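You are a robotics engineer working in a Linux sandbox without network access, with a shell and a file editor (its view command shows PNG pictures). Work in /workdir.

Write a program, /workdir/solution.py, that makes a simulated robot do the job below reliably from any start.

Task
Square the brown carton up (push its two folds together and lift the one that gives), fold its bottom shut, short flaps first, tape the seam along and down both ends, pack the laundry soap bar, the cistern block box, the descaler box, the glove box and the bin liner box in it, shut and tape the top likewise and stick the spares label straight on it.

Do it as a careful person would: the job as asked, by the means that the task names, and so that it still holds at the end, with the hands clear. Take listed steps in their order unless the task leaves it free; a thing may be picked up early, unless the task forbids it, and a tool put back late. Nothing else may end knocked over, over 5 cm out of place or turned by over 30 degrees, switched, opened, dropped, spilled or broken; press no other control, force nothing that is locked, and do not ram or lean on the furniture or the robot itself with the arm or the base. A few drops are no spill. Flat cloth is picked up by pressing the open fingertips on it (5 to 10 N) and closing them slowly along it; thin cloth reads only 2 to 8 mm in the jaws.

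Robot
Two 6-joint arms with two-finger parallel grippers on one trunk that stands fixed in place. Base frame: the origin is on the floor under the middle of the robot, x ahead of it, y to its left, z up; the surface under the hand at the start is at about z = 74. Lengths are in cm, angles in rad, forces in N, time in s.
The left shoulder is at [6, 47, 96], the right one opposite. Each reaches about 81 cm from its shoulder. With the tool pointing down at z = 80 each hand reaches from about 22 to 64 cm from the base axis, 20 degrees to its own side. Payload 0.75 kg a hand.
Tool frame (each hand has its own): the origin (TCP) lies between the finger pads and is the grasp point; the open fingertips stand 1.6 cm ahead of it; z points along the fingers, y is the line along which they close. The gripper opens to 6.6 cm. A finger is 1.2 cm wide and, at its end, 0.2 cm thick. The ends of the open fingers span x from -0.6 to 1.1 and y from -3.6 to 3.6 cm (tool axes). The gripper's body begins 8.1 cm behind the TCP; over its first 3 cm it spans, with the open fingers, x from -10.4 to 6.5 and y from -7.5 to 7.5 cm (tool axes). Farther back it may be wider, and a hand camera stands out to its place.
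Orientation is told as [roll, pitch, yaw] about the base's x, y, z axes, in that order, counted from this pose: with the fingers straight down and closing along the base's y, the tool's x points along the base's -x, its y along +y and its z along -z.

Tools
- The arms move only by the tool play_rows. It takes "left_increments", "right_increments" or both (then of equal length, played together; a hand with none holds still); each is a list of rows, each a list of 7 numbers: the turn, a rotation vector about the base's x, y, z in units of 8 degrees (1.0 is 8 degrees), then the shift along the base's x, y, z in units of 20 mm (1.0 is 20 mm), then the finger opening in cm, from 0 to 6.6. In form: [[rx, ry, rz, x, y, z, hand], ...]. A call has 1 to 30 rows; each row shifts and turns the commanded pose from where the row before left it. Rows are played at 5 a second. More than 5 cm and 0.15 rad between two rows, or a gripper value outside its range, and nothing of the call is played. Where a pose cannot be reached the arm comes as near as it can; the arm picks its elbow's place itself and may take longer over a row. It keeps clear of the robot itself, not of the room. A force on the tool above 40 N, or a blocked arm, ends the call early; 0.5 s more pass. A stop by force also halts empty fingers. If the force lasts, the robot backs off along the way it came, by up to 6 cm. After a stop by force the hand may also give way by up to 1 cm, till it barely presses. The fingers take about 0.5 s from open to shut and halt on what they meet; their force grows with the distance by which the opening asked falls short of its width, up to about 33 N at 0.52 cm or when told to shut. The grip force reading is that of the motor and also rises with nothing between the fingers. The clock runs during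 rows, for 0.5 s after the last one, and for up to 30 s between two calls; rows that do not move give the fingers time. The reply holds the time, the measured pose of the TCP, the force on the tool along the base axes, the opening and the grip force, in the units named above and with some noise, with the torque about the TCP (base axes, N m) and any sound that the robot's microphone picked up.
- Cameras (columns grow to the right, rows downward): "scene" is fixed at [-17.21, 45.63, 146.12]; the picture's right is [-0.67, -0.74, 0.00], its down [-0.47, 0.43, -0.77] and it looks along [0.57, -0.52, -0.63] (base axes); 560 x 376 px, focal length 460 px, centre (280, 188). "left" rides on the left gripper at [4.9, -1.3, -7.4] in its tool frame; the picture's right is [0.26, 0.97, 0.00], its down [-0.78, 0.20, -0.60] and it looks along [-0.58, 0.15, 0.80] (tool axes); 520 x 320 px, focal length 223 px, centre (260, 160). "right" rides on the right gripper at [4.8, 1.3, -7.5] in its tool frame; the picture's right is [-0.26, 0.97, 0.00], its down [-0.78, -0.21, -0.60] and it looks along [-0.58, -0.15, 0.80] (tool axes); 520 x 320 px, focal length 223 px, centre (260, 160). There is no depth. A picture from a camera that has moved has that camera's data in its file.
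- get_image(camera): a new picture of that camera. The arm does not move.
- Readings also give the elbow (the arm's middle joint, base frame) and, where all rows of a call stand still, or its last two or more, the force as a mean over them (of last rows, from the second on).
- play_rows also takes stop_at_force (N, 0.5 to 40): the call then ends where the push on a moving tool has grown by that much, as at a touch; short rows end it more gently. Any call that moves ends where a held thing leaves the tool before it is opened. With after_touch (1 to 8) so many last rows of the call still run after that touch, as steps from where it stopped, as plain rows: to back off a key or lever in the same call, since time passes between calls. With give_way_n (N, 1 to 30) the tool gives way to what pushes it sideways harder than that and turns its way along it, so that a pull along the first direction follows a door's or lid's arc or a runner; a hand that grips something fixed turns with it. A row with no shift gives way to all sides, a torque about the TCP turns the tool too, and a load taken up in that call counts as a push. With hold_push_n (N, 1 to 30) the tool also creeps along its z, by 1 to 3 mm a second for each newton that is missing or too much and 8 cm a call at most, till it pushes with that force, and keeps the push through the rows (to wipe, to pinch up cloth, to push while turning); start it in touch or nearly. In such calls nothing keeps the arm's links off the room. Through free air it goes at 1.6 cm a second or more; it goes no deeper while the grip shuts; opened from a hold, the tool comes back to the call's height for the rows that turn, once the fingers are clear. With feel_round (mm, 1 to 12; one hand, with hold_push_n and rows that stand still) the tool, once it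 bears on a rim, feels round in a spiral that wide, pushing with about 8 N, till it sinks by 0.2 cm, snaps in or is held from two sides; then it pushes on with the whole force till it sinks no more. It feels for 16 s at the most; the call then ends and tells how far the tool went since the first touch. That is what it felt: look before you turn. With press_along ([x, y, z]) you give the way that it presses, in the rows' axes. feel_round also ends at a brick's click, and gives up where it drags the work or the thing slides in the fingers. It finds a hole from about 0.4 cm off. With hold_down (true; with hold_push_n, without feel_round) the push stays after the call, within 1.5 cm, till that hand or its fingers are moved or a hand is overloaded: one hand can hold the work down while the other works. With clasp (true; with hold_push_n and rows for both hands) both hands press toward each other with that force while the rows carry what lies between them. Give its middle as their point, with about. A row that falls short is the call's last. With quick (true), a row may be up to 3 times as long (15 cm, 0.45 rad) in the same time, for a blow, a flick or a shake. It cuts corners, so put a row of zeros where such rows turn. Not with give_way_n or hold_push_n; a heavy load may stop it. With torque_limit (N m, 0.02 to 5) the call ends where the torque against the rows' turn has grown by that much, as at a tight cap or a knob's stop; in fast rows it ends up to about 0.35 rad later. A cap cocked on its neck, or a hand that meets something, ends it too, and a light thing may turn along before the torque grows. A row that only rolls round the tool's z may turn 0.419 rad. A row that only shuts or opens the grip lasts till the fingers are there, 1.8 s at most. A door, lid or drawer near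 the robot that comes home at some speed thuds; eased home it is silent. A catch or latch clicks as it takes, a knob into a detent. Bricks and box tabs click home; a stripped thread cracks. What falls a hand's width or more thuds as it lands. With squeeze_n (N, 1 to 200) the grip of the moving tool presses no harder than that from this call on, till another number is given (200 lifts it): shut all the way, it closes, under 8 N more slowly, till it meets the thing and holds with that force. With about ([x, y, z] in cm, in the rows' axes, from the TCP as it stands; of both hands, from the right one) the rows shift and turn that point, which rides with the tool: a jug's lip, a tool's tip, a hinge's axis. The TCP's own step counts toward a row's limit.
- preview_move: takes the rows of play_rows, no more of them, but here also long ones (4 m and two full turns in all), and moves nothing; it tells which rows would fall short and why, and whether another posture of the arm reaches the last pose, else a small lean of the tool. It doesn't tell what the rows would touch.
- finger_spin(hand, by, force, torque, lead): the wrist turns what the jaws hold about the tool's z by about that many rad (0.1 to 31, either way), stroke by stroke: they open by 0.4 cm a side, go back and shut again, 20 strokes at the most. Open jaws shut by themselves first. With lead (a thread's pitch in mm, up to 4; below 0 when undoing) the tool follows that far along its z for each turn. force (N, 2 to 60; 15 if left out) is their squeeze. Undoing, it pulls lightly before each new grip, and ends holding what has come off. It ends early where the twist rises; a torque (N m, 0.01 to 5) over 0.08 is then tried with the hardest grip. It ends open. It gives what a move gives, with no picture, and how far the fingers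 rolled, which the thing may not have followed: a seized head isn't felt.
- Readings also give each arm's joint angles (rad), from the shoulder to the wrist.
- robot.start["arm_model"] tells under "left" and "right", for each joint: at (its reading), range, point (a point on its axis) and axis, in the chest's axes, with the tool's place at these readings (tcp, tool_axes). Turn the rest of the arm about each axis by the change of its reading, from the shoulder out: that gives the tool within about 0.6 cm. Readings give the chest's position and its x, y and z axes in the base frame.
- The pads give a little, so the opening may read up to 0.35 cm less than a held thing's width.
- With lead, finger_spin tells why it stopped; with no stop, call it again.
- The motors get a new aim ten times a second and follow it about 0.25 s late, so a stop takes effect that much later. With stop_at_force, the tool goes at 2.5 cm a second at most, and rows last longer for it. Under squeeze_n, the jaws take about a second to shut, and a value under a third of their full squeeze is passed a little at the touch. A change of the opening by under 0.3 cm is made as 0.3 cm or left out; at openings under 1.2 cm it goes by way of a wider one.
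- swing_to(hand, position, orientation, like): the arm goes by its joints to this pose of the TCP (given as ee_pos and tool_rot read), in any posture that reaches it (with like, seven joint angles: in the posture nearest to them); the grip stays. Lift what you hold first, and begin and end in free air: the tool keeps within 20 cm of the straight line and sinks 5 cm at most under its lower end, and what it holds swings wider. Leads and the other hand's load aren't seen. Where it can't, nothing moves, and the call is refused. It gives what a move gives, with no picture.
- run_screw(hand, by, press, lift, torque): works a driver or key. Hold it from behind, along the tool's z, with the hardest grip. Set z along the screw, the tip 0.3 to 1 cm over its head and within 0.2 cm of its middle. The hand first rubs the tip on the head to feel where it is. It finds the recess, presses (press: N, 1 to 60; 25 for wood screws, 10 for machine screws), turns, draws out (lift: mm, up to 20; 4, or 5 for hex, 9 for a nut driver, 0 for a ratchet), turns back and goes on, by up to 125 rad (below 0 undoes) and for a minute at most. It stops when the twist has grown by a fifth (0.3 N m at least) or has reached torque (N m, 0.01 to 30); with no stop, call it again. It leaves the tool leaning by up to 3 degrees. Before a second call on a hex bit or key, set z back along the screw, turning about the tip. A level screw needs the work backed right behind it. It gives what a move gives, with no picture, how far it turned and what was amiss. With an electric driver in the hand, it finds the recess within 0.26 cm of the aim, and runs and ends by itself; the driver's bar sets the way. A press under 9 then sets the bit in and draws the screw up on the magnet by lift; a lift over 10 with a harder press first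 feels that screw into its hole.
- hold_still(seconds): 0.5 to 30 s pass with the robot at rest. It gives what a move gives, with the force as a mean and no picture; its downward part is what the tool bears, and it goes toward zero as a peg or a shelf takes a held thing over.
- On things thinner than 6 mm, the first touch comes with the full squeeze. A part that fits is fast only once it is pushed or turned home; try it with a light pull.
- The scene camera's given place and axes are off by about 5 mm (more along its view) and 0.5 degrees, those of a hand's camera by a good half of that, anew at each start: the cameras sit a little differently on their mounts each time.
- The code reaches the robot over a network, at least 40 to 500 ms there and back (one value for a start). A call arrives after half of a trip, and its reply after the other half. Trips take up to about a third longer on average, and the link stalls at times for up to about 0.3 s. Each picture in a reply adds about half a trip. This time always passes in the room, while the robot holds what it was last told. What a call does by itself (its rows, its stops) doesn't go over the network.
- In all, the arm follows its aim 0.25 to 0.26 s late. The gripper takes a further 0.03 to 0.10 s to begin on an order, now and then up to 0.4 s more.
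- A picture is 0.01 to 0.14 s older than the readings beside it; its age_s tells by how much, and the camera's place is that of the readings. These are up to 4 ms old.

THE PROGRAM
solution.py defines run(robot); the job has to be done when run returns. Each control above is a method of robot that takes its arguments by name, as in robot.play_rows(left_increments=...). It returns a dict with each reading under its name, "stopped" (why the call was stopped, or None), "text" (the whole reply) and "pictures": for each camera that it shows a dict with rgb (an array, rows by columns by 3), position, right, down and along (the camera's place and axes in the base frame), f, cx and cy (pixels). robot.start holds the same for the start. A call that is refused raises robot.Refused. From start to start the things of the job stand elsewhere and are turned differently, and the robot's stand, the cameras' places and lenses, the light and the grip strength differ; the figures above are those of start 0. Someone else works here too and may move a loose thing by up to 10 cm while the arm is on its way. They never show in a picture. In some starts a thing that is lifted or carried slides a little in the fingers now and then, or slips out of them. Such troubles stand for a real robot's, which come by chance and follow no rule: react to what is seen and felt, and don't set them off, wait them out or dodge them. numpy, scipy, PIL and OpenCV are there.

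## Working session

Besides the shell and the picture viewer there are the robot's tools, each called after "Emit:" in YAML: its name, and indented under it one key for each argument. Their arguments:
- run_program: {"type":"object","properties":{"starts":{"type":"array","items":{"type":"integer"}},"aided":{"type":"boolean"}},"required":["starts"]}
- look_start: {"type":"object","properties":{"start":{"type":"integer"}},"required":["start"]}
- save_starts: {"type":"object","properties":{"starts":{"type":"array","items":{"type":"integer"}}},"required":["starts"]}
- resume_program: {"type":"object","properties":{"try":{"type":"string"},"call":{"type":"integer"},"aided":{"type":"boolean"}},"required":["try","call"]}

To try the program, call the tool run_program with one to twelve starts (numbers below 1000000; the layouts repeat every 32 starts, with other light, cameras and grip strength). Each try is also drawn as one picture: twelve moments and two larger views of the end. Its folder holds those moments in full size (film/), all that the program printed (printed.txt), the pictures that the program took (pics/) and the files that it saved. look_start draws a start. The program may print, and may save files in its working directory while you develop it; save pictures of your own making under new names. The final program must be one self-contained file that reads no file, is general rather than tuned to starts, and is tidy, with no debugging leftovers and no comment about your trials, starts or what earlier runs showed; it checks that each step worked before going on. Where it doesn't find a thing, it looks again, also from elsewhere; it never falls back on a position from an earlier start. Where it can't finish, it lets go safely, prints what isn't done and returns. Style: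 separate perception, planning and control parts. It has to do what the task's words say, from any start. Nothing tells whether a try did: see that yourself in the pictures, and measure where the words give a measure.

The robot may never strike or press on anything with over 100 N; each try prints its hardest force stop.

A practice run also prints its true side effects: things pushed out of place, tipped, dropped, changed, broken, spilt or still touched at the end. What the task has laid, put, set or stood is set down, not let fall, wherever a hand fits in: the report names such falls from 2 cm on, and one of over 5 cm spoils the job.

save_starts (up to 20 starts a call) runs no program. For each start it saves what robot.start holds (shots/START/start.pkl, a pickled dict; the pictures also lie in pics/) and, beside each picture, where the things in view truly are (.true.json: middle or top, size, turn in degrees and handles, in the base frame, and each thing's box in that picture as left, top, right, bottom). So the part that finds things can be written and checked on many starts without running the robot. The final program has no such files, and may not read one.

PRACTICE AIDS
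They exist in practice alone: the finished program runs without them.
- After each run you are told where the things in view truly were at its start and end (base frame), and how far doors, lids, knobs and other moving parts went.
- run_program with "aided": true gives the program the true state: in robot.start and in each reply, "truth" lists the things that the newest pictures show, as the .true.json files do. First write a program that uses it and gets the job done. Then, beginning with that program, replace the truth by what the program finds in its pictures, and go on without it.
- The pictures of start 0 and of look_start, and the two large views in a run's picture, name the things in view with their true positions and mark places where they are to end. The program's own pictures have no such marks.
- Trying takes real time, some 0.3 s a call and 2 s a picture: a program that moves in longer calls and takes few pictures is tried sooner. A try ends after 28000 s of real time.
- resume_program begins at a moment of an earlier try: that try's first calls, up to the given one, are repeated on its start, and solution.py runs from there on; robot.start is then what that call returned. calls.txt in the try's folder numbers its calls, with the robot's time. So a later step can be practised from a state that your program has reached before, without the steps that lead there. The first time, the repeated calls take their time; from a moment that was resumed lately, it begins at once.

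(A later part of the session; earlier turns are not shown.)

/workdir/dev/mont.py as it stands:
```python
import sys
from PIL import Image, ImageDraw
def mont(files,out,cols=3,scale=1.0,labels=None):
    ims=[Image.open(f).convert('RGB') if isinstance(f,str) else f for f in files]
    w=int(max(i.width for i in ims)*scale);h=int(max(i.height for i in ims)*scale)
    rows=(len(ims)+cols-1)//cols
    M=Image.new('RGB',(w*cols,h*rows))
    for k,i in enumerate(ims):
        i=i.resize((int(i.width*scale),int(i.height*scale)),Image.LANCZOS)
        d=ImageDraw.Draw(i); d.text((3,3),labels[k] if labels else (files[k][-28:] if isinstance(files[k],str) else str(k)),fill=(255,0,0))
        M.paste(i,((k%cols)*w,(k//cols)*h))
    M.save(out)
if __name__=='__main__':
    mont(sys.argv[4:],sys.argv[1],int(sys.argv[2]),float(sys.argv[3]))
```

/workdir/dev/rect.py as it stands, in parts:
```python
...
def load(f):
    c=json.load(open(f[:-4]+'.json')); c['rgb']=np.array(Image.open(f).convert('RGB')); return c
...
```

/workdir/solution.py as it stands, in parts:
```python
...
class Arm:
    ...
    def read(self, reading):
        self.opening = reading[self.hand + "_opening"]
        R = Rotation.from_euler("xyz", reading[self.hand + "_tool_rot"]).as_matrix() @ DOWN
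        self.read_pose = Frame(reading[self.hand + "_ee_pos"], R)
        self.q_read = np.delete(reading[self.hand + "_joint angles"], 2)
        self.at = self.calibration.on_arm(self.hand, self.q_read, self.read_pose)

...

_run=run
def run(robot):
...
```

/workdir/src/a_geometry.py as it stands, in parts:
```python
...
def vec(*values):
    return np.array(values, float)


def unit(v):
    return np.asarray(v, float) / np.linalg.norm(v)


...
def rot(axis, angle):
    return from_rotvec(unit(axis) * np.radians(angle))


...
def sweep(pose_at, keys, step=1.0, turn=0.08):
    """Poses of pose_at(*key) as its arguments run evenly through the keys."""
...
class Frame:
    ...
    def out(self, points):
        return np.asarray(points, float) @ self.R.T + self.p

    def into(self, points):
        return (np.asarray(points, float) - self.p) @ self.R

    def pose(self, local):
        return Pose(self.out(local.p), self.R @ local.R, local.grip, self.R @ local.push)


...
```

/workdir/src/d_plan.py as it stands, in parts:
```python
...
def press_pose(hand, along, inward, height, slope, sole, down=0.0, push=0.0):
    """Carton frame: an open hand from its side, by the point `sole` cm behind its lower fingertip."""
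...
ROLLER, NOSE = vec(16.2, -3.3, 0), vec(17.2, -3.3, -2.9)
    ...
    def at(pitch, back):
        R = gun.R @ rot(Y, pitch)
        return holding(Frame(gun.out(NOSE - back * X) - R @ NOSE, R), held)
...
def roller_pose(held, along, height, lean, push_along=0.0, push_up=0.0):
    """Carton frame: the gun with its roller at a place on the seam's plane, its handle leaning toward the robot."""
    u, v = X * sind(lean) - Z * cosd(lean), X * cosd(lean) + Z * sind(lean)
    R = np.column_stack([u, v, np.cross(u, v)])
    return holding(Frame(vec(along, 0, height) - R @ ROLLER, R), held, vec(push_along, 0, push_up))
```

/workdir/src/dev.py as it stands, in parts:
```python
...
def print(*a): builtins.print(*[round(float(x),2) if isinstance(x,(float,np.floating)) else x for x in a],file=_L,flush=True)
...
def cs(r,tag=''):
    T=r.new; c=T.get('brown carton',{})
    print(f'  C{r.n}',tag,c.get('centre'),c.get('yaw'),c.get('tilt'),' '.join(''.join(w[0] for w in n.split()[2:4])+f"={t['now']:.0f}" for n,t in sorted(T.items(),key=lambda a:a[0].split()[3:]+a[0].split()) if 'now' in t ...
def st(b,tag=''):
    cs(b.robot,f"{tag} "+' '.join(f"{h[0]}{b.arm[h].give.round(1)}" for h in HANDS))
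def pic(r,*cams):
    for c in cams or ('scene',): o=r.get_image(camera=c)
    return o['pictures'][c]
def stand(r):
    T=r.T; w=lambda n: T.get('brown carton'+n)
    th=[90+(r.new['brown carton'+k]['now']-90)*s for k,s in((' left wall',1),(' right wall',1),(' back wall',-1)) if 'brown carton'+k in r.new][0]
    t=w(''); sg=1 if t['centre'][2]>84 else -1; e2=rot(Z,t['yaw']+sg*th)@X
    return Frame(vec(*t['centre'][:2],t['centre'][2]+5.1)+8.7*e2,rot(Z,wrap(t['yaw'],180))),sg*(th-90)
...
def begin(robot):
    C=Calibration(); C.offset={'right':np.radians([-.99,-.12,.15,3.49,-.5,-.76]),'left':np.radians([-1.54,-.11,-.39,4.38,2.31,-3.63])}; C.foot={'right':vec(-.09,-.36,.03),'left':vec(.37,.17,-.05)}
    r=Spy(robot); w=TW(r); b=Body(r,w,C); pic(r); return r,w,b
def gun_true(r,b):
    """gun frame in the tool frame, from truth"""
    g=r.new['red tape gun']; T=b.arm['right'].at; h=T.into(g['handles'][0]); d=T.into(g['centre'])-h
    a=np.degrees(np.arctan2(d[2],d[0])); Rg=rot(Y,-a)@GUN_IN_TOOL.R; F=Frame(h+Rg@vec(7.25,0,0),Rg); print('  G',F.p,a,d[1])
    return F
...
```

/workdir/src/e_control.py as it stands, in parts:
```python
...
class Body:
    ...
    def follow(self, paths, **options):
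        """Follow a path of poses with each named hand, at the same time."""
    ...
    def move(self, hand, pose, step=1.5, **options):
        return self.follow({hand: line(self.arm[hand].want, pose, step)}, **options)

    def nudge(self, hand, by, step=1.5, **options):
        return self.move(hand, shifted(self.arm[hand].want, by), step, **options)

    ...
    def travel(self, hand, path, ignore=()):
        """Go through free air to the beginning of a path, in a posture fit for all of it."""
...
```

Emit:
resume_program:
  try: "042_start10"
  call: 154
  aided: true

```text
start 10: the program ran to its end; ended at 314 s after 11 calls; force stops 0; side effects: sp carton front bottom is still touched; sp gun is still touched; picture: runs/043_start10/film.png
truly, at the start (base frame, cm): brown carton middle [38.3, -12.6, 74.2], turned -81.0 degrees; laundry soap bar middle [36.8, 33.6, 75.7], turned 66.0 degrees; brown carton inside top [33.6, -13.3, 82.8], turned -81.0 degrees; cistern block box middle [28.8, 13.2, 75.5], turned -10.0 degrees; descaler box middle [25.2, 26.7, 75.8], turned -92.0 degrees; glove box middle [28.2, -46.0, 75.9], turned 1.0 degrees; bin liner box middle [47.2, -48.7, 76.0], turned 1.0 degrees; spares label middle [44.1, 13.5, 81.5], turned -108.0 degrees; brown carton back bottom flap middle [31.3, -30.8, 75.2], turned to 0.0 degrees (shut 90.0, open 0.0); brown carton back wall middle [40.9, -29.3, 75.2], turned to 178.0 degrees (shut 90.0, open 0.0); brown carton front bottom flap middle [28.7, -14.0, 74.2], turned to 0.0 degrees (shut 90.0, open 0.0); brown carton left bottom flap middle [28.6, -10.5, 74.9], turned to 0.0 degrees (shut 90.0, open 0.0); brown carton left wall middle [37.7, -9.1, 74.9], turned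 to 2.0 degrees (shut 90.0, open 0.0); brown carton back top flap middle [50.4, -27.9, 75.2], turned to 0.0 degrees (shut 90.0, open 0.0); brown carton front top flap middle [47.8, -11.1, 74.2], turned to 0.0 degrees (shut 90.0, open 0.0); brown carton left top flap middle [46.9, -7.7, 74.9], turned to 0.0 degrees (shut 90.0, open 0.0)
truly, at the end (base frame, cm): brown carton middle [31.0, -14.8, 87.9], turned -13.0 degrees; brown carton inside top [32.8, -6.3, 92.6], turned -13.0 degrees; descaler box middle [25.2, 26.7, 75.8], turned -92.0 degrees; glove box middle [28.2, -46.0, 75.9], turned 1.0 degrees; bin liner box middle [47.2, -48.8, 76.0], turned 2.0 degrees; brown carton left bottom flap middle [25.3, -4.7, 92.8], turned to 90.0 degrees (shut 90.0, open 0.0); brown carton front bottom flap middle [31.9, -10.6, 93.2], turned to 90.3 degrees (shut 90.0, open 0.0); red tape gun middle [39.0, -7.6, 109.3], turned -7.0 degrees; brown carton back bottom flap middle [34.2, -2.1, 93.2], turned to 90.3 degrees (shut 90.0, open 0.0); brown carton left wall middle [21.2, -3.7, 87.9], turned to 88.6 degrees (shut 90.0, open 0.0); brown carton right bottom flap middle [40.7, -8.0, 92.8], turned to 90.0 degrees (shut 90.0, open 0.0); brown carton front top flap middle [31.0, -14.6, 78.3], turned to 2.6 degrees (shut 90.0, open 0.0)
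truly, parts that move: brown carton back bottom flap turns from 90 (shut) to 0 (open) degrees: 0 at the start, 0 to 90.3 on the way, 90.3 at the end; brown carton back wall turns from 90 (shut) to 0 (open) degrees: 178 at the start, 91.5 to 178 on the way, 91.5 at the end; brown carton front bottom flap turns from 90 (shut) to 0 (open) degrees: 0 at the start, 0 to 90.3 on the way, 90.3 at the end; brown carton left bottom flap turns from 90 (shut) to 0 (open) degrees: 0 at the start, 0 to 90 on the way, 90 at the end; brown carton left wall turns from 90 (shut) to 0 (open) degrees: 2 at the start, 2 to 88.6 on the way, 88.6 at the end; brown carton back top flap turns from 90 (shut) to 0 (open) degrees: 0 at the start, 0 to 0 on the way, 0 at the end; brown carton front top flap turns from 90 (shut) to 0 (open) degrees: 0 at the start, 0 to 2.8 on the way, 2.6 at the end; brown carton left top flap turns from 90 (shut) to 0 (open) degrees: 0 at the start, 0 to 0 on the way, 0 at the end
```

```bash
cd /workdir && dev/l 400; cat > dev/z <<'E'
#!/usr/bin/env python3
"""z cols scale x y z r [sel]: crops of the newest run's pictures round a 3D point"""
import sys,glob,os,json,numpy as np
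sys.path.insert(0,'/workdir/dev')
from mont import mont
from PIL import Image
run=os.environ.get('RUN'); run=sorted(glob.glob(f'/workdir/runs/{run}*'))[-1] if run else max(glob.glob('/workdir/runs/*'),key=lambda d:int(os.path.basename(d).split('_')[0]))
f=sorted([x for x in glob.glob(run+'/pics/*scene.png')],key=lambda x:int(os.path.basename(x).split('_')[0])); f=eval('f['+(sys.argv[7] if len(sys.argv)>7 else '1:')+']')
cols,size=int(sys.argv[1]),int(sys.argv[2]); P=np.array(sys.argv[3:6],float); r=float(sys.argv[6]); ims=[]
for x in f:
    j=json.load(open(x[:-4]+'.json')); q=np.array([j['right'],j['down'],j['along']])@(P-j['position']); u=q[:2]/q[2]*j['f']+[j['cx'],j['cy']]; h=r/q[2]*j['f']
    ims.append(Image.open(x).convert('RGB').crop((u[0]-h,u[1]-h*.8,u[0]+h,u[1]+h*.8)).resize((size,int(size*.8)),Image.BICUBIC))
mont(ims,'/workdir/v/a.png',cols,1,[os.path.basename(x) for x in f])
E
chmod +x dev/z; dev/z 4 400 38 -7 95 22 -4:
```

```text
/workdir/runs/043_start10 165 314.4 s get_image
  G [ 3.01  0.01 -0.15] -0.95 -1.78
(13.6, -5, 5, -6, 0) [11.62  0.73 -6.44] [11.2, 3.3, -8.0]
  C3  [31.0, -14.8, 87.9] -13.0 90 bb=90 fb=90 lb=90 rb=90 lw=88
  ! 5 ['heard: rip, rip']
(np.float64(13.6), np.float64(0.4), 5.0, np.float64(-6.0), np.float64(-0.0)) [11.36  1.   -0.81] [6.9, 0.3, -9.5]
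  C5  None None None bb=90 fb=90 lb=90 rb=90 ft=3 lw=88
(9, 1.6, 15, 0, -6) [11.89 -1.64 -0.8 ] [14.8, 2.6, -6.4]
  C7  [31.0, -14.8, 87.9] -13.0 90 bb=90 fb=90 lb=90 rb=90 ft=3 lw=88
  ! 9 ['heard: rip']
(3, 1.6, 15, 0, -6) [ 4.28 -0.33  0.93] [5.7, 4.4, 2.6]
  C9  [31.0, -14.8, 87.9] -13.0 90 bb=90 fb=90 lb=90 ft=3 lw=89
  G [3.54 0.92 0.03] 3.43 -3.8
[{'name': 'red tape gun', 'centre': [39.0, -7.6, 109.3], 'size': [30.7, 12.5, 5.8], 'yaw': -7.0, 'tilt': 92, 'foot_top_z': [92.8, 125.8], 'handles': [[32.8, -6.7, 116.5]]}]
```

View /workdir/v/a.png

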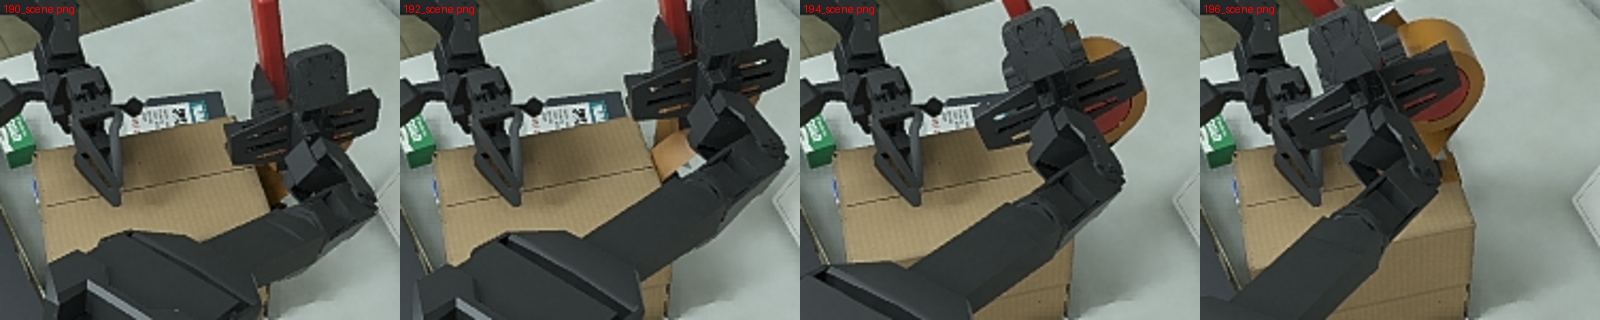

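```bash
cd /workdir && cat >> src/dev.py <<'E'
def roller_true(r,b,F):
    g=r.new.get('red tape gun')
    if not g: return None
    w=b.arm['right'].at.R[:,2]*-1; h=vec(*g['handles'][0]); d=unit(g['centre']-h); w=unit(w-d*(w@d)); u=rot(w,-10.3)@d; v=np.cross(w,u)
    ul=F.R.T@u; return F.into(h+23.45*u-3.3*v).round(1),round(float(np.degrees(np.arctan2(ul[0],-ul[2]))))
E
dev/b <<'E'
def run(robot):
    r,w,b=begin(robot); R,L='right','left'; a=b.arm[R]; pic(r,R)
    F,sh=stand(r); H=gun_true(r,b); a.contact=H.out(ROLLER)
    P=lambda *k: F.pose(roller_pose(H,*k)); last=[(15.5,-4,10,0,0)]
    def go(*K,**o):
        b.follow({R:sweep(P,[last[0],*K],.6,.05)},**o); last[0]=K[-1]; print(K[-1],F.into(a.at.out(a.contact)).round(1),roller_true(r,b,F),b.reply['right_contact_force'],a.opening)
    go((15,-4,10,0,0),free=True); go((13.6,-4,10,0,0)); go((13.6,-4,10,-2.5,0)); go((13.6,-2,10,-2.5,0)); go((13.6,0,10,-2.5,2)); go((13.6,2,10,0,3)); go((12,2.6,5,-1,2)); go((11,1.6,0,-2,-4)); pic(r)
    go((7,1.6,-8,-2,-5)); go((1,1.6,-8,-2,-5)); cs(r); pic(r)
    b.nudge(L,3*Z); cs(r); b.move(L,F.pose(press_pose(L,-4,3,3,35,0))); b.move(L,F.pose(press_pose(L,-4,3,.4,35,0,10))); st(b); pic(r)
    go((-6,1.6,-5,-2,-5)); go((-12,1.6,5,-2,-4)); pic(r); go((-13.6,1,25,-2,-2)); go((-13.8,-1,48,0,-2)); go((-13.6,-3,48,3,-3)); go((-13.6,-7.5,48,3,-3)); pic(r,'scene',L); cs(r)
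    for l in(40,35,30,25,20): go((-13.6,-7.5,l,3,-2))
    pic(r); go((-18,-7,30,0,0)); pic(r); cs(r)
E
```

```text
(no output)
```

Emit:
resume_program:
  try: "042_start10"
  call: 154
  aided: true

```text
start 10: the program ran to its end; ended at 354 s after 35 calls; force stops 0; side effects: sp carton front bottom is still touched; sp gun is still touched; picture: runs/044_start10/film.png
truly, at the start (base frame, cm): brown carton middle [38.3, -12.6, 74.2], turned -81.0 degrees; laundry soap bar middle [36.8, 33.6, 75.7], turned 66.0 degrees; brown carton inside top [33.6, -13.3, 82.8], turned -81.0 degrees; cistern block box middle [28.8, 13.2, 75.5], turned -10.0 degrees; descaler box middle [25.2, 26.7, 75.8], turned -92.0 degrees; glove box middle [28.2, -46.0, 75.9], turned 1.0 degrees; bin liner box middle [47.2, -48.7, 76.0], turned 1.0 degrees; spares label middle [44.1, 13.5, 81.5], turned -108.0 degrees; brown carton back bottom flap middle [31.3, -30.8, 75.2], turned to 0.0 degrees (shut 90.0, open 0.0); brown carton back wall middle [40.9, -29.3, 75.2], turned to 178.0 degrees (shut 90.0, open 0.0); brown carton front bottom flap middle [28.7, -14.0, 74.2], turned to 0.0 degrees (shut 90.0, open 0.0); brown carton left bottom flap middle [28.6, -10.5, 74.9], turned to 0.0 degrees (shut 90.0, open 0.0); brown carton left wall middle [37.7, -9.1, 74.9], turned to 2.0 degrees (shut 90.0, open 0.0); brown carton back top flap middle [50.4, -27.9, 75.2], turned to 0.0 degrees (shut 90.0, open 0.0); brown carton front top flap middle [47.8, -11.1, 74.2], turned to 0.0 degrees (shut 90.0, open 0.0); brown carton left top flap middle [46.9, -7.7, 74.9], turned to 0.0 degrees (shut 90.0, open 0.0)
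truly, at the end (base frame, cm): brown carton middle [32.1, -7.9, 87.9], turned -19.0 degrees; laundry soap bar middle [36.8, 33.6, 75.7], turned 66.0 degrees; brown carton inside top [34.9, 0.2, 92.6], turned -19.0 degrees; descaler box middle [25.2, 26.7, 75.8], turned -92.0 degrees; glove box middle [28.2, -46.0, 75.9], turned 1.0 degrees; bin liner box middle [47.2, -48.8, 76.0], turned 2.0 degrees; brown carton front bottom flap middle [33.5, -3.9, 93.2], turned to 90.3 degrees (shut 90.0, open 0.0); brown carton left bottom flap middle [27.7, 2.7, 92.8], turned to 90.1 degrees (shut 90.0, open 0.0); red tape gun middle [12.5, -2.4, 100.9], turned -35.0 degrees; brown carton back bottom flap middle [36.7, 4.2, 93.2], turned to 90.0 degrees (shut 90.0, open 0.0); brown carton left wall middle [23.6, 4.2, 87.9], turned to 88.7 degrees (shut 90.0, open 0.0); brown carton right bottom flap middle [42.6, -2.3, 92.8], turned to 90.1 degrees (shut 90.0, open 0.0); brown carton front top flap middle [32.2, -7.7, 78.3], turned to 3.8 degrees (shut 90.0, open 0.0); brown carton left top flap middle [23.6, 4.2, 78.6], turned to -0.0 degrees (shut 90.0, open 0.0); brown carton right top flap middle [46.6, -3.8, 78.6], turned to -0.0 degrees (shut 90.0, open 0.0)
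truly, parts that move: brown carton back bottom flap turns from 90 (shut) to 0 (open) degrees: 0 at the start, 0 to 90.1 on the way, 90 at the end; brown carton back wall turns from 90 (shut) to 0 (open) degrees: 178 at the start, 178 to 178 on the way, 178 at the end; brown carton front bottom flap turns from 90 (shut) to 0 (open) degrees: 0 at the start, 0 to 90.3 on the way, 90.3 at the end; brown carton left bottom flap turns from 90 (shut) to 0 (open) degrees: 0 at the start, 0 to 90.1 on the way, 90.1 at the end; brown carton left wall turns from 90 (shut) to 0 (open) degrees: 2 at the start, 2 to 88.7 on the way, 88.7 at the end; brown carton back top flap turns from 90 (shut) to 0 (open) degrees: 0 at the start, 0 to 0 on the way, 0 at the end; brown carton front top flap turns from 90 (shut) to 0 (open) degrees: 0 at the start, -1 to 5.8 on the way, 3.8 at the end; brown carton left top flap turns from 90 (shut) to 0 (open) degrees: 0 at the start, 0 to 0 on the way, -0 at the end
```

```bash
cd /workdir && dev/l 400; dev/z 4 400 30 -7 95 22 -7:
```

```text
/workdir/runs/044_start10 189 353.8 s get_image
  G [ 3.01  0.02 -0.17] -0.95 -1.78
(15, -4, 10, 0, 0) [14.8 -0.2 -5.3] (array([14.9, -0.2, -5.3]), 9) [9.1, 5.3, -7.9] 2.17
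(13.6, -4, 10, 0, 0) [13.5 -0.  -3.9] (array([13.6,  0. , -3.9]), 10) [9.6, 4.7, -6.4] 2.17
(13.6, -4, 10, -2.5, 0) [13.3  0.2 -3.9] (array([13.5,  0.2, -3.9]), 11) [12.9, 3.0, -6.7] 2.17
(13.6, -2, 10, -2.5, 0) [13.3  0.4 -1.9] (array([13.5,  0.5, -1.8]), 11) [4.7, 0.2, -9.3] 2.17
  ! 7 ['heard: rip']
(13.6, 0, 10, -2.5, 2) [12.6  0.8  0.9] (array([12.8,  0.7,  0.9]), 10) [4.9, -0.1, -7.1] 2.17
(13.6, 2, 10, 0, 3) [13.4  0.4  2.8] (array([13.7,  0.4,  2.9]), 11) [3.3, 1.1, -8.9] 2.17
(12, 2.6, 5, -1, 2) [11.3  0.5  3.2] (array([11.6,  0.6,  3.2]), 5) [1.6, 1.0, -8.5] 2.17
(11, 1.6, 0, -2, -4) [9.8 0.5 1.8] (array([10.3,  0.4,  1.7]), 0) [0.3, -0.5, -1.0] 2.17
  ! 12 ['heard: rip']
(7, 1.6, -8, -2, -5) [5.9 0.6 1.7] (array([6.2, 0.7, 1.6]), -8) [9.1, 4.7, -0.9] 2.17
(1, 1.6, -8, -2, -5) [-0.2  0.2  1.7] (array([0. , 0.2, 1.7]), -8) [8.5, 4.8, -1.3] 2.17
  C13  [31.0, -14.8, 87.9] -13.0 90 bb=90 fb=90 lb=90 ft=3
  C15  [31.0, -14.0, 87.9] -13.0 90 bb=90 fb=90 lb=90 lw=89
  ! 16 ['heard: snap, rip']
  C17  l[-0.6 -0.4 -0.4] r[-1.   0.8 -0.1] [31.7, -7.9, 87.9] -20.0 90 bb=90 fb=90 lb=90 ft=4 lw=88
(-6, 1.6, -5, -2, -5) [-4.  -0.3  1.7] (array([-3.6,  0.1,  1.6]), -1) [12.5, 4.6, -0.8] 2.17
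(-12, 1.6, 5, -2, -4) [-8.  -0.9  1.4] (array([-1.6, -1.5,  2.3]), 29) [14.2, 4.4, -4.5] 2.7
  ! 22 ['heard: snap']
(-13.6, 1, 25, -2, -2) [-15.7  -0.1   1. ] (array([-15.8,  -2.3,   0.6]), 22) [0.3, 0.5, -0.6] 2.17
(-13.8, -1, 48, 0, -2) [-14.4  -0.2  -1.1] (array([-14.5,  -2.2,  -1.7]), 45) [0.8, -0.3, 1.1] 2.17
(-13.6, -3, 48, 3, -3) [-14.2   0.4  -2. ] (array([-14.3,  -2.4,  -2.4]), 46) [-6.1, 2.7, 6.5] 2.17
(-13.6, -7.5, 48, 3, -3) [-13.9   0.1  -7.1] (array([-14.3,  -3.3,  -7.5]), 46) [-4.9, 2.5, 2.3] 2.2
  C27  [32.0, -8.0, 87.9] -19.0 90 bb=90 fb=90 lb=90 rb=90 ft=4 lw=89
(-13.6, -7.5, 40, 3, -2) [-14.9   0.1  -7. ] (array([-15.3,  -3.2,  -7.3]), 39) [-8.0, 7.8, -8.1] 2.2
(-13.6, -7.5, 35, 3, -2) [-15.3   0.4  -6.6] (array([-15.9,  -3.2,  -7. ]), 33) [-9.2, 8.3, -4.1] 2.2
(-13.6, -7.5, 30, 3, -2) [-15.8   0.5  -6.2] (array([-16.4,  -3.1,  -6.6]), 28) [-10.3, 6.7, -1.5] 2.2
(-13.6, -7.5, 25, 3, -2) [-16.    0.6  -5.8] (array([-17.1,  -3. ,  -6.2]), 22) [-12.0, 2.8, -0.1] 2.24
(-13.6, -7.5, 20, 3, -2) [-15.9   1.1  -5.1] (array([-17.6,  -2.7,  -5.5]), 15) [-10.5, 2.5, 3.7] 2.28
(-18, -7, 30, 0, 0) [-18.2   0.2  -6.2] (array([-20. ,  -2.7,  -6.9]), 24) [1.2, -6.2, -2.0] 2.32
  C35  [32.1, -7.9, 87.9] -19.0 90 bb=90 fb=90 lb=90 rb=90 ft=4 lw=89
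```

View /workdir/v/a.png

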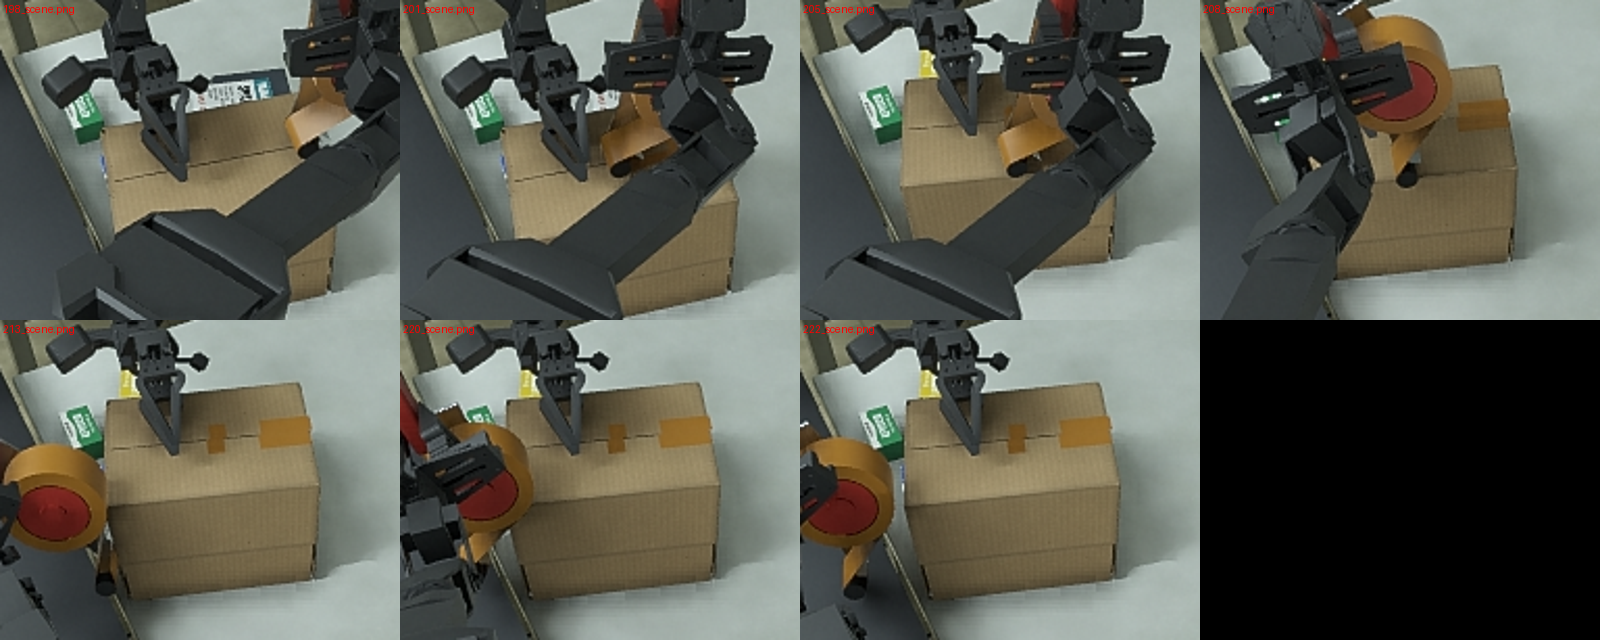

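```bash
cd /workdir && dev/b <<'E'
def run(robot):
    r,w,b=begin(robot); R,L='right','left'; a=b.arm[R]; pic(r,R)
    F,sh=stand(r); H=gun_true(r,b); a.contact=H.out(ROLLER)
    P=lambda *k: F.pose(roller_pose(H,*k)); last=[(15.5,-4,10,0,0)]
    def go(*K,**o):
        b.follow({R:sweep(P,[last[0],*K],.6,.05)},**o); last[0]=K[-1]; print(K[-1],roller_true(r,b,F),b.reply['right_contact_force'],a.opening)
    go((15,-4,10,0,0),free=True); go((13.6,-4,10,0,0),(13.6,-4,10,-2.5,0),(13.6,-1,10,-2.5,0),(13.6,.4,10,-2,0),(13.2,1.3,8,-1.5,-1),(12.2,1.6,5,-.7,-4),(9,1.6,0,-.7,-5),(1,1.6,-3,-.7,-5)); cs(r)
    b.nudge(L,7*Z,free=True); cs(r); b.move(L,F.pose(press_pose(L,-4,3,3,35,0)),free=True); b.move(L,F.pose(press_pose(L,-4,3,.4,35,0,10))); st(b); pic(r)
    go((-6,1.6,0,-.7,-5)); go((-12.2,1.6,15,-.7,-4)); pic(r); go((-13.2,1.3,35,0,-3),(-13.6,.4,48,1,-2)); go((-13.6,-2,48,3,-1)); go((-13.6,-7.5,48,3,-1)); pic(r,'scene',L); cs(r)
    for l in(40,35,30,25): go((-13.6,-7.5,l,3,-1))
    pic(r); go((-16,-7.5,25,0,0)); go((-17,4,20,0,0)); b.nudge(L,8*Z); pic(r); cs(r)
    b.travel(R,[P(-10,12,10,0,0)._replace(p=vec(30,-35,115))],ignore=['carton']); pic(r)
E
```

```text
(no output)
```

Emit:
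resume_program:
  try: "042_start10"
  call: 154
  aided: true

```text
start 10: the program ran to its end; ended at 356 s after 28 calls; force stops 1, the hardest at 40 N; side effects: sp carton front bottom is still touched; sp gun is still touched; picture: runs/045_start10/film.png
truly, at the start (base frame, cm): brown carton middle [38.3, -12.6, 74.2], turned -81.0 degrees; laundry soap bar middle [36.8, 33.6, 75.7], turned 66.0 degrees; brown carton inside top [33.6, -13.3, 82.8], turned -81.0 degrees; cistern block box middle [28.8, 13.2, 75.5], turned -10.0 degrees; descaler box middle [25.2, 26.7, 75.8], turned -92.0 degrees; glove box middle [28.2, -46.0, 75.9], turned 1.0 degrees; bin liner box middle [47.2, -48.7, 76.0], turned 1.0 degrees; spares label middle [44.1, 13.5, 81.5], turned -108.0 degrees; brown carton back bottom flap middle [31.3, -30.8, 75.2], turned to 0.0 degrees (shut 90.0, open 0.0); brown carton back wall middle [40.9, -29.3, 75.2], turned to 178.0 degrees (shut 90.0, open 0.0); brown carton front bottom flap middle [28.7, -14.0, 74.2], turned to 0.0 degrees (shut 90.0, open 0.0); brown carton left bottom flap middle [28.6, -10.5, 74.9], turned to 0.0 degrees (shut 90.0, open 0.0); brown carton left wall middle [37.7, -9.1, 74.9], turned to 2.0 degrees (shut 90.0, open 0.0); brown carton back top flap middle [50.4, -27.9, 75.2], turned to 0.0 degrees (shut 90.0, open 0.0); brown carton front top flap middle [47.8, -11.1, 74.2], turned to 0.0 degrees (shut 90.0, open 0.0); brown carton left top flap middle [46.9, -7.7, 74.9], turned to 0.0 degrees (shut 90.0, open 0.0)
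truly, at the end (base frame, cm): brown carton middle [32.6, -8.2, 96.8], turned -17.0 degrees; brown carton inside top [35.4, 0.4, 100.7], turned -17.0 degrees; descaler box middle [25.2, 26.7, 75.8], turned -92.0 degrees; glove box middle [28.2, -46.0, 75.9], turned 1.0 degrees; bin liner box middle [47.2, -48.8, 76.0], turned 2.0 degrees; brown carton front bottom flap middle [34.2, -3.7, 102.4], turned to 80.4 degrees (shut 90.0, open 0.0); brown carton left bottom flap middle [28.1, 2.6, 101.2], turned to 89.7 degrees (shut 90.0, open 0.0); red tape gun middle [32.6, -36.7, 111.5], turned -57.0 degrees; brown carton back bottom flap middle [37.1, 4.5, 101.0], turned to 90.0 degrees (shut 90.0, open 0.0); brown carton right bottom flap middle [43.1, -1.9, 100.8], turned to 89.7 degrees (shut 90.0, open 0.0); brown carton front top flap middle [32.1, -8.9, 87.2], turned to 0.4 degrees (shut 90.0, open 0.0); brown carton left top flap middle [23.4, 3.0, 87.1], turned to 1.4 degrees (shut 90.0, open 0.0)
truly, parts that move: brown carton back bottom flap turns from 90 (shut) to 0 (open) degrees: 0 at the start, 0 to 90.2 on the way, 90 at the end; brown carton back wall turns from 90 (shut) to 0 (open) degrees: 178 at the start, 178 to 178 on the way, 178 at the end; brown carton front bottom flap turns from 90 (shut) to 0 (open) degrees: 0 at the start, 0 to 90.3 on the way, 80.4 at the end; brown carton left bottom flap turns from 90 (shut) to 0 (open) degrees: 0 at the start, 0 to 90 on the way, 89.7 at the end; brown carton left wall turns from 90 (shut) to 0 (open) degrees: 2 at the start, 2 to 88.6 on the way, 88.5 at the end; brown carton back top flap turns from 90 (shut) to 0 (open) degrees: 0 at the start, 0 to 0 on the way, 0 at the end; brown carton front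 top flap turns from 90 (shut) to 0 (open) degrees: 0 at the start, -0.4 to 0.7 on the way, 0.4 at the end; brown carton left top flap turns from 90 (shut) to 0 (open) degrees: 0 at the start, 0 to 1.4 on the way, 1.4 at the end
```

```bash
cd /workdir && dev/l 400; dev/z 3 500 30 -7 92 20 -6:
```

```text
/workdir/runs/045_start10 182 356.2 s get_image
  G [ 3.01  0.02 -0.17] -0.95 -1.78
(15, -4, 10, 0, 0) (array([14.9, -0.3, -5.4]), 9) [9.2, 5.1, -7.5] 2.17
  ! 5 ['heard: rip, snap, rip']
(1, 1.6, -3, -0.7, -5) (array([1.4, 0.1, 1.6]), -2) [8.6, 3.8, -1.6] 2.17
  C5  [31.0, -14.8, 87.9] -13.0 90 bb=90 fb=90 lb=90 rb=90 lw=89
  ! 6 ['heard: rip']
  C6  [30.5, -13.2, 88.6] -12.0 90 bb=90 fb=90 lb=90 rb=90 lw=88
  ! 7 ['stopped in row 5 (left hand): the force on the tool passed its limit at 40 N (the readings are from after the stop); the commanded pose is now the measured one']
  C8  l[-0.4 -0.3 -0.1] r[-0.2 -0.1  1. ] [32.0, -7.7, 87.9] -19.0 90 bb=90 fb=90 lb=90 rb=90 lw=88
(-6, 1.6, 0, -0.7, -5) (array([-3.4, -0.3,  1.7]), 3) [11.9, 3.8, -4.7] 2.17
(-12.2, 1.6, 15, -0.7, -4) (array([-3. , -2.3,  3.4]), 34) [12.8, 5.2, -5.3] 2.55
  ! 13 ['heard: snap']
(-13.6, 0.4, 48, 1, -2) (array([-14. ,  -1.4,   0.7]), 44) [-0.2, -1.0, 1.0] 2.17
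(-13.6, -2, 48, 3, -1) (array([-13.9,  -1.9,  -1.6]), 44) [-4.6, 0.2, 1.8] 2.2
(-13.6, -7.5, 48, 3, -1) (array([-13.8,  -1.9,  -2.7]), 53) [-9.5, 5.2, 14.2] 2.17
  C17  [32.2, -7.4, 87.9] -19.0 90 bb=90 fb=89 lb=90 rb=90
(-13.6, -7.5, 40, 3, -1) (array([-13.9,  -1.7,  -2.7]), 45) [-11.7, 4.1, 9.1] 2.17
(-13.6, -7.5, 35, 3, -1) (array([-14. ,  -1.8,  -2.5]), 40) [-12.1, 3.3, 10.5] 2.17
(-13.6, -7.5, 30, 3, -1) (array([-14.2,  -1.7,  -2.4]), 35) [-12.9, 1.7, 14.2] 2.17
(-13.6, -7.5, 25, 3, -1) (array([-14.4,  -1.8,  -2.2]), 29) [-12.7, 2.0, 15.9] 2.17
(-16, -7.5, 25, 0, 0) (array([-14.2,  -1.7,  -2.3]), 34) [-3.5, -1.3, 13.6] 2.24
(-17, 4, 20, 0, 0) (array([-16.5,  -1.6,   5.2]), 20) [0.6, 2.4, -9.2] 2.17
  C26  [32.4, -8.1, 96.6] -18.0 93 bb=90 fb=83 rb=90
```

View /workdir/v/a.png

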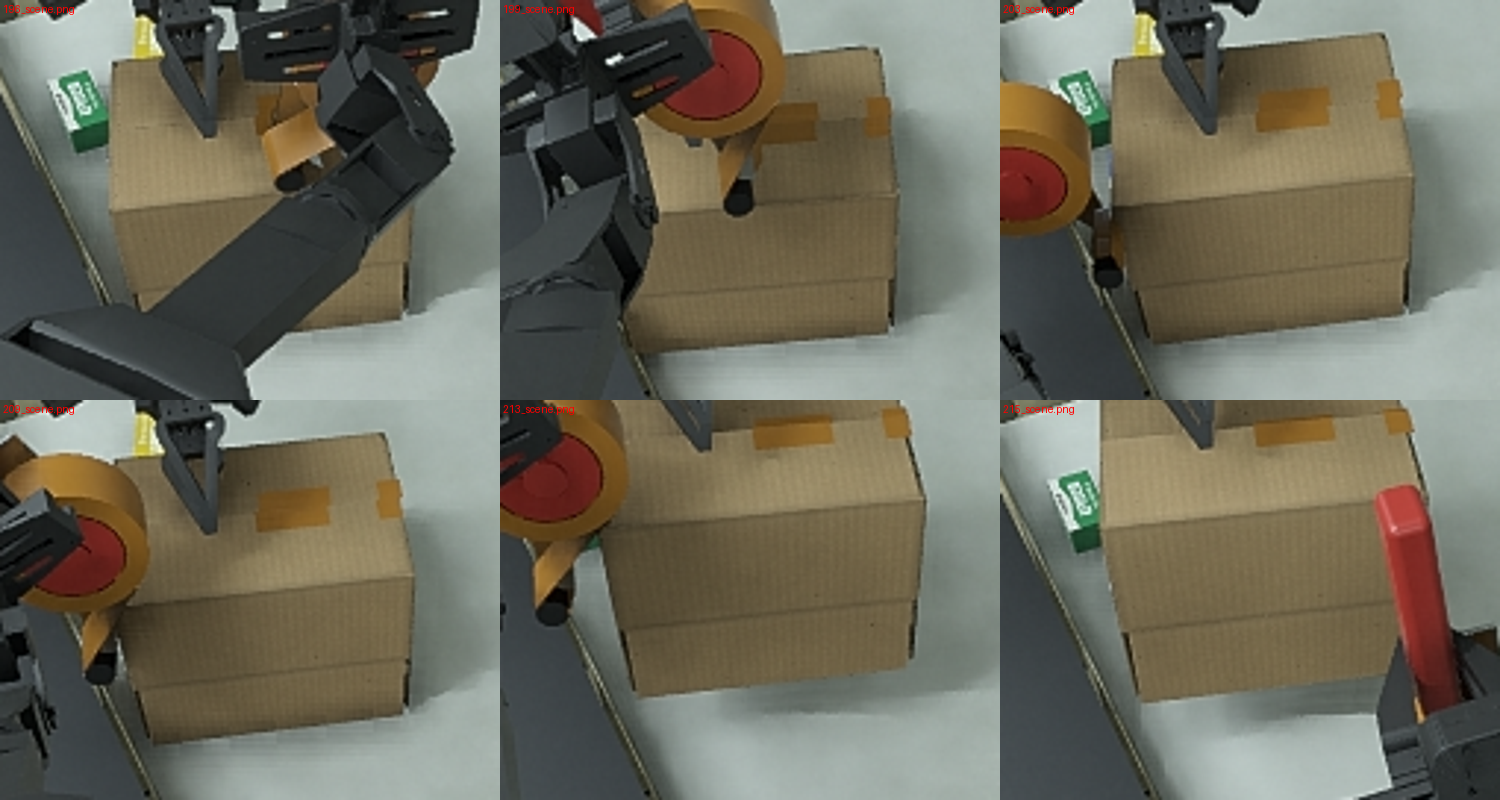

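```bash
cd /workdir && for r in 017 018 026 027 031 035; do echo "== $r"; python3 - <<E
import glob,re
s=open(glob.glob('/workdir/runs/${r}_start10/solution.py')[0]).read()
i=s.rindex('def run(robot)',0,s.index('_run=run')) if '_run=run' in s else s.rindex('def run(robot)')
print(s[i:].split('_run=run')[0][:2300])
E
done; cut -c1-150 runs/035_start10/log.txt | tail -32
```

```text
== 017
def run(robot):
    c=C(robot); h='right'; l='left'
    ez=rot(Z,-81)@Y; d=Dia(c,A(38.3,-12.6,74)-1*ez,-81)
    d.cur.update(th=90,al=-35,z=20,s=-8,eL=0,eR=-10,dep=1.5,sq=1.5,yaw=-90,gL=3,gR=3); c.cmd=d.st(d.cur)
    d.to(roll=45,z=22,eL=10,pitch=15); d.to(roll=90,z=20,pitch=35,s=-17,dx=2.5,yaw=-70,k=14); c.img('scene'); print(c.R(l))
    d.to(z=16,yaw=-55); c.img('scene')
    d.to(th=132,al=-44,z=15.5,s=-11,eL=20,eR=-20,dep=.9,gL=4,gR=4,sq=1);c.img('scene')
    d.to(th=90,al=-35,s=-17,z=14.5,eL=10,eR=-10,dep=2,sq=0)
    d.to(sq=-6,gL=6,gR=6); c.img('scene','left','right'); c.cs()
    d.to(z=35); c.img('scene','left','right'); c.cs()

== 018
def run(robot):
    c=C(robot); h='right'; l='left'
    ez=rot(Z,-81)@Y; d=Dia(c,A(38.3,-12.6,74)-1*ez,-81)
    d.cur.update(th=90,al=-35,z=20,s=-8,eL=0,eR=-10,dep=1.5,sq=1.5,yaw=-90,gL=3,gR=3); c.cmd=d.st(d.cur)
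    d.to(roll=45,z=22,eL=0,pitch=15); d.to(roll=90,z=21,pitch=30,s=-18,dx=1.5,k=14)
    d.to(th=128,al=-44,z=19.5,s=-13,eL=15,eR=-15,dep=.9,gL=4,gR=4,sq=1);c.img('scene')
    d.to(th=90,al=-35,s=-18,z=18,eL=-15,eR=15,dep=1.5,sq=0,yaw=-62,k=12); print(c.q(l),c.q(h))
    d.to(sq=-6,gL=6,gR=6); c.img('scene'); c.cs()
    d.to(z=35,yaw=-75); c.img('scene'); c.cs()
    O,ex,ey=stand(c)
    def P(a,el,r=6.3):
        a=np.radians(a); o={}
        for k,n in((l,-ex),(h,ex)):
            z=-n*np.cos(np.radians(el))-Z*np.sin(np.radians(el)); y=np.cross(Z,n); R=tool(z,y)
            o[k]=(O+n*(12.2-r*np.sin(a))+Z*(r*np.cos(a)+.4)-1.6*z,R,6.6)
        return o
    def arc(a0,a1,e0,e1):
        p=[P(*s) for s in np.linspace((a0,e0),(a1,e1),int(abs(a1-a0)/7)+2)[1:]]; c.play({k:[q[k] for q in p] for k in(l,h)}); c.cs(a1); print(c.F(l),c.F(h))
    p=P(-25,40); c.play({k:seg(c.cmd[k],(p[k][0]+8*Z,*p[k][1:]),n=12) for k in p}); c.play({k:seg(c.cmd[k],p[k],n=5) for k in p}); c.img('scene','left')
    arc(-25,20,40,40); arc(20,50,40,40); c.img('scene'); arc(50,-10,40,40); arc(-10,90,40,50); c.img('scene','left'); arc(90,0,50,50); c.img('scene')
    arc(0,110,50,55); c.img('scene'); arc(110,0,55,55); c.img('scene','left')

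== 026
def run(robot):
    c=C(robot); c.img('scene'); c.cs(); O,ex,ey=stand(c); print(O,ex); h='right'
    c.show('left'); c.show('right')
    jgo(c,'left',A(30,35,105),R0)
    H=O+12.2*ex; n=ex
    def P(H,yaw,r,g):
        W=rot(Z,yaw+180); p,R,g=flap_pose(h,0*H,-X,r,0,0,0); return (H+W@p,W@R,g)
    y0=np.degrees(np.arctan2(ex[1],ex[0]))
    p,R,_=P(H,y0,12,0); c.go(h,p=A(*c.p(h)[:2],108)); jgo(c,h,p,R,4)
    c.go(h,d=-8*Z,ds=1.5); c.show(h); c.go(h,g=0,n=3); c.show(h); c.cs(); c.img('scene',h)
    c.go(h,d=4*Z,ds=1); c.cs()
    H1=A(23,-4,93); p,R,_=P(H1,-180,8,0); c.go(h,p=p,R=R,ds=1.5,dr=.08); c.cs(); c.img('scene')
    c.go(h,d=-4.3*Z,ds=1); c.show(h); c.cs()
    F=lambda r,a,lam,g,dz: flap_pose(h,H1,-X,r,a,lam,g,dz=dz)
    K=[(4.5,0,0,0,-.8),(4.5,25,25,0,-.8),(4.5,50,50,0,-.8),(4.8,58,45,6.6,-.8),(5,70,15,6.6,-.8),(5,90,0,6.6,-1),(5,115,0,6.6,-1),(5,140,0,6.6,-1)]
    for a,b in zip(K,K[1:]):
        path=keys(F,[a,b],[6]); chk(c,h,path); c.play({h:path}); c.show(h,b); c.cs(); c.img('scene')
    c.play({h:keys(F,[K[-1],(5,90,0,6.6,0)],[4])}); c.go(h,d=12*Z); c.img('scene'); c.cs()

== 027
def run(robot):
    c=C(robot); c.img('scene'); O,ex,ey=stand(c); h='right'
    jgo(c,'left',A(30,35,105),R0)
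    y0=np.degrees(np.arctan2(ex[1],ex[0])); off=rot(Z,-y0)@(-8.7*ey)
    def P(x,y,yaw,z,g):
        W=rot(Z,yaw); return (A(x,y,z)+W@off,W@R0,g)
    p,R,_=P(*O[:2],y0,99.5,4); c.go(h,p=A(*c.p(h)[:2],108)); jgo(c,h,p+7*Z,R,4)
    b=arrive(c,h,p,R,4,7*Z); c.go(h,g=0,n=3); c.cs()
    path=keys(P,[(*O[:2],y0,99,0),(*O[:2],y0,109,0),(36,-6,0,109,0),(36,-6,0,103,0)],[6,18,4]); chk(c,h,path); c.play({h:path}); c.cs(); c.img('scene')
    p,R,_=P(36,-6,0,99.3,0); c.go(h,p=p+c.cmd[h][0]-c.p(h),ds=1); c.show(h); c.go(h,g=3,n=2); c.go(h,d=8*Z); c.img('scene'); c.cs()
    O,ex,ey=stand(c); print(O,ex,ey)
    short(c,h,O-12.2*ex,np.cross(Z,ey))
    O,ex,ey=stand(c); print(O,ex,ey)
    short(c,h,O+12.2*ex,-np.cross(Z,ey),20)

== 031
def run(robot):
    r,w,b=begin(robot)
    short(r,w,b,'right',-1,0,25); short(r,w,b,'right',1,25)


== 035
def run(robot):
    r,w,b=begin(robot); R,L='right','left'
    F,sh=stand(r); w.carton=Block(F.p-5.2*Z,F.R,(25,17.8,27.8))
    W=lambda *k: F.pose(shifted(wedge_pose(*k),.6*X)); P={h:(lambda *k,h=h: F.pose(long_flap_pose(h,*k))) for h in HANDS}
    drag=lambda x:[(x,12,0,10,2.5,0,0),(x,8.3,0,10,2.5,0,0),(x,8.3,0,10,2.5,12,0),(x,8.3,10,10,2.5,12,2),(x,8.3,25,12,2.5,8,1),(x,8.3,42,15,2.5,6,0),(x,8.3,57,20,2.5,5,0),(x,8.3,75,27,2.5,5,0),(x,8.3,90,28,2.5,10,0),(x,8.3,50,28,2.5,0,0),(x,11,10,28,2.5,0,0)]
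    def do(h,K):
        for k in zip(K,K[1:]): b.follow({h:sweep(P[h],k)}); st(b,k[1][1:3])
    K=drag(-6); K2=[(5.5,8.3,50,28,2.5,0,0),(5.5,9,40,45,0,0,0),(5.5,5.5,42,45,0,0,0),(5.5,5.5,90,45,0,0,0),(5.5,5.5,90,45,0,10,0)]
    b.travel(R,sweep(W,[(11,),(-2.5,)])); b.move(R,W(4),free=True); pic(r,R)
    b.travel(L,sweep(P[L],K))
    b.move(R,W(-2.5)); st(b); pic(r,R)
    do(L,K[:7]); pic(r)
    b.grip(R,3); b.move(R,W(12,3)); st(b)
    do(L,K[6:9]); r.hold_still(seconds=5); do(L,K[8:]); pic(r)
    F,sh=stand(r); K=drag(5.5); b.travel(R,sweep(P[R],K[:-1]+K2)); do(R,K[:9]); r.hold_still(seconds=5); do(R,K[8:9]+K2); pic(r)
    F,sh=stand(r); do(L,drag(-7)[:-4:-1]); pic(r,'scene',L,R)


  C8  l[-0.1  0.1  0.1] r[-0.1  0.1  0.1] [32.4, -14.4, 87.9] -11.0 90 lb=101 rb=101 bw=92 lw=88
  C10 (8.3, 0) l[-0.1  0.1  0.1] r[-0.1  0.1  0.1] [32.4, -14.4, 87.9] -11.0 90 lb=101 rb=101 bw=92
  C11 (8.3, 0) l[-0.1  0.2 -1.4] r[-0.1  0.1  0.1] [32.4, -14.4, 87.9] -11.0 90 lb=101 rb=101 bw=92
  C12 (8.3, 10) l[-0.1  0.  -1.4] r[-0.1  0.   0.1] [32.4, -14.5, 87.9] -11.0 90 bb=10 lb=101 rb=101 bw=92
  C13 (8.3, 25) l[ 0.2  0.3 -1.2] r[ 0.  -0.1  0. ] [32.5, -14.7, 87.9] -11.0 90 bb=21 lb=102 rb=102 bw=92
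  C14 (8.3, 42) l[ 0.3  0.3 -0.8] r[ 0.1 -0.2  0. ] [32.5, -14.7, 87.9] -11.0 90 bb=36 lb=102 rb=102 bw=92
  C15 (8.3, 57) l[ 0.4  0.3 -0.5] r[ 0.1 -0.2  0. ] [32.5, -14.7, 87.9] -11.0 90 bb=50 lb=102 rb=102 bw=92
  C18  l[ 0.4  0.2 -0.5] r[-0.   0.1 -0. ] [32.5, -14.8, 87.9] -11.0 90 bb=50 lb=85 rb=89 ft=3 bw=92
  C19 (8.3, 75) l[0.5 0.2 0.1] r[-0.   0.1 -0. ] [32.5, -14.8, 87.9] -11.0 90 bb=65 lb=87 rb=89 bw=92
  C20 (8.3, 90) l[ 0.   0.3 -1.3] r[-0.   0.1 -0. ] [32.3, -14.1, 87.9] -11.0 90 bb=90 lb=90 rb=90 bt=3 bw=92
  C22 (8.3, 50) l[ 0.   0.1 -0.3] r[-0.   0.1 -0. ] [32.1, -14.3, 87.9] -11.0 90 bb=52 lb=86 rb=89 bw=92
  C23 (11, 10) l[ 0.1 -0.  -0.3] r[-0.   0.1 -0. ] [32.1, -14.3, 87.9] -11.0 90 bb=52 lb=86 rb=89 bw=92
  C28 (8.3, 0) l[ 0.1  0.  -0.3] r[ 0.2 -0.1  0.1] [32.1, -14.3, 87.9] -11.0 90 bb=52 lb=86 rb=89 bw=92
  C29 (8.3, 0) l[ 0.1  0.  -0.3] r[ 0.2 -0.2 -1. ] [32.1, -14.3, 87.9] -11.0 90 bb=52 lb=86 rb=89 bw=92
  C30 (8.3, 10) l[ 0.1  0.  -0.3] r[ 0.2  0.  -0.9] [32.2, -14.0, 87.9] -11.0 90 bb=51 fb=7 lb=86 rb=89 bw=92
  C31 (8.3, 25) l[ 0.1  0.  -0.3] r[ 0.3 -0.1 -0.4] [32.6, -12.9, 87.9] -10.0 90 bb=50 fb=13 lb=86 rb=89 bt=4 ft=-4 bw=92
  C32 (8.3, 42) l[ 0.1  0.  -0.3] r[ 0.4 -0.1  0.3] [32.7, -12.7, 87.9] -10.0 90 bb=50 fb=26 lb=86 rb=88 bt=4 ft=-4 bw=91
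  C33 (8.3, 57) l[ 0.1  0.  -0.3] r[ 0.5 -0.   0.5] [32.6, -13.4, 87.9] -11.0 90 bb=50 fb=46 lb=88 rb=88 bw=91
  C34 (8.3, 75) l[ 0.1  0.  -0.3] r[ 0.4 -0.1  0. ] [32.1, -14.3, 87.9] -11.0 90 bb=50 fb=69 lb=89 rb=88 ft=5 bw=91
  C35 (8.3, 90) l[ 0.1  0.  -0.3] r[ 0.  -0.2 -0.9] [31.7, -14.7, 87.9] -11.0 90 bb=50 fb=90 lb=90 rb=90 ft=3 bw=91
  C37 (8.3, 50) l[ 0.1  0.  -0.3] r[ 0.  -0.  -0.4] [31.6, -14.7, 87.9] -11.0 90 bb=50 fb=52 lb=88 rb=88 bw=91
  C38 (9, 40) l[ 0.1  0.  -0.3] r[ 0.   0.1 -0.2] [31.6, -14.7, 87.9] -11.0 90 bb=50 fb=52 lb=88 rb=88 bw=91
  C39 (5.5, 42) l[ 0.1  0.  -0.3] r[ 0.1  0.1 -0.2] [31.6, -14.7, 87.9] -11.0 90 bb=50 fb=52 lb=88 rb=88 bw=91
  C40 (5.5, 90) l[ 0.1  0.  -0.3] r[0.1 0.2 0.4] [31.7, -14.6, 87.9] -11.0 90 bb=50 fb=80 lb=89 rb=89 bw=91
  C41 (5.5, 90) l[ 0.1  0.  -0.3] r[-0.1 -0.1 -0.7] [31.6, -14.9, 87.9] -11.0 90 bb=52 fb=90 lb=90 rb=90 ft=3 bw=92
  C43 (8.3, 50) l[-0.   0.   0.1] r[-0.1 -0.1 -0.7] [31.6, -14.8, 87.9] -11.0 90 bb=52 fb=90 lb=90 rb=90 ft=3 bw=92
  C44 (8.3, 90) l[-0.5  0.1 -1.2] r[-0.3  0.  -0.7] [31.3, -14.4, 87.9] -12.0 90 bb=89 fb=90 lb=90 rb=90 bw=92
```

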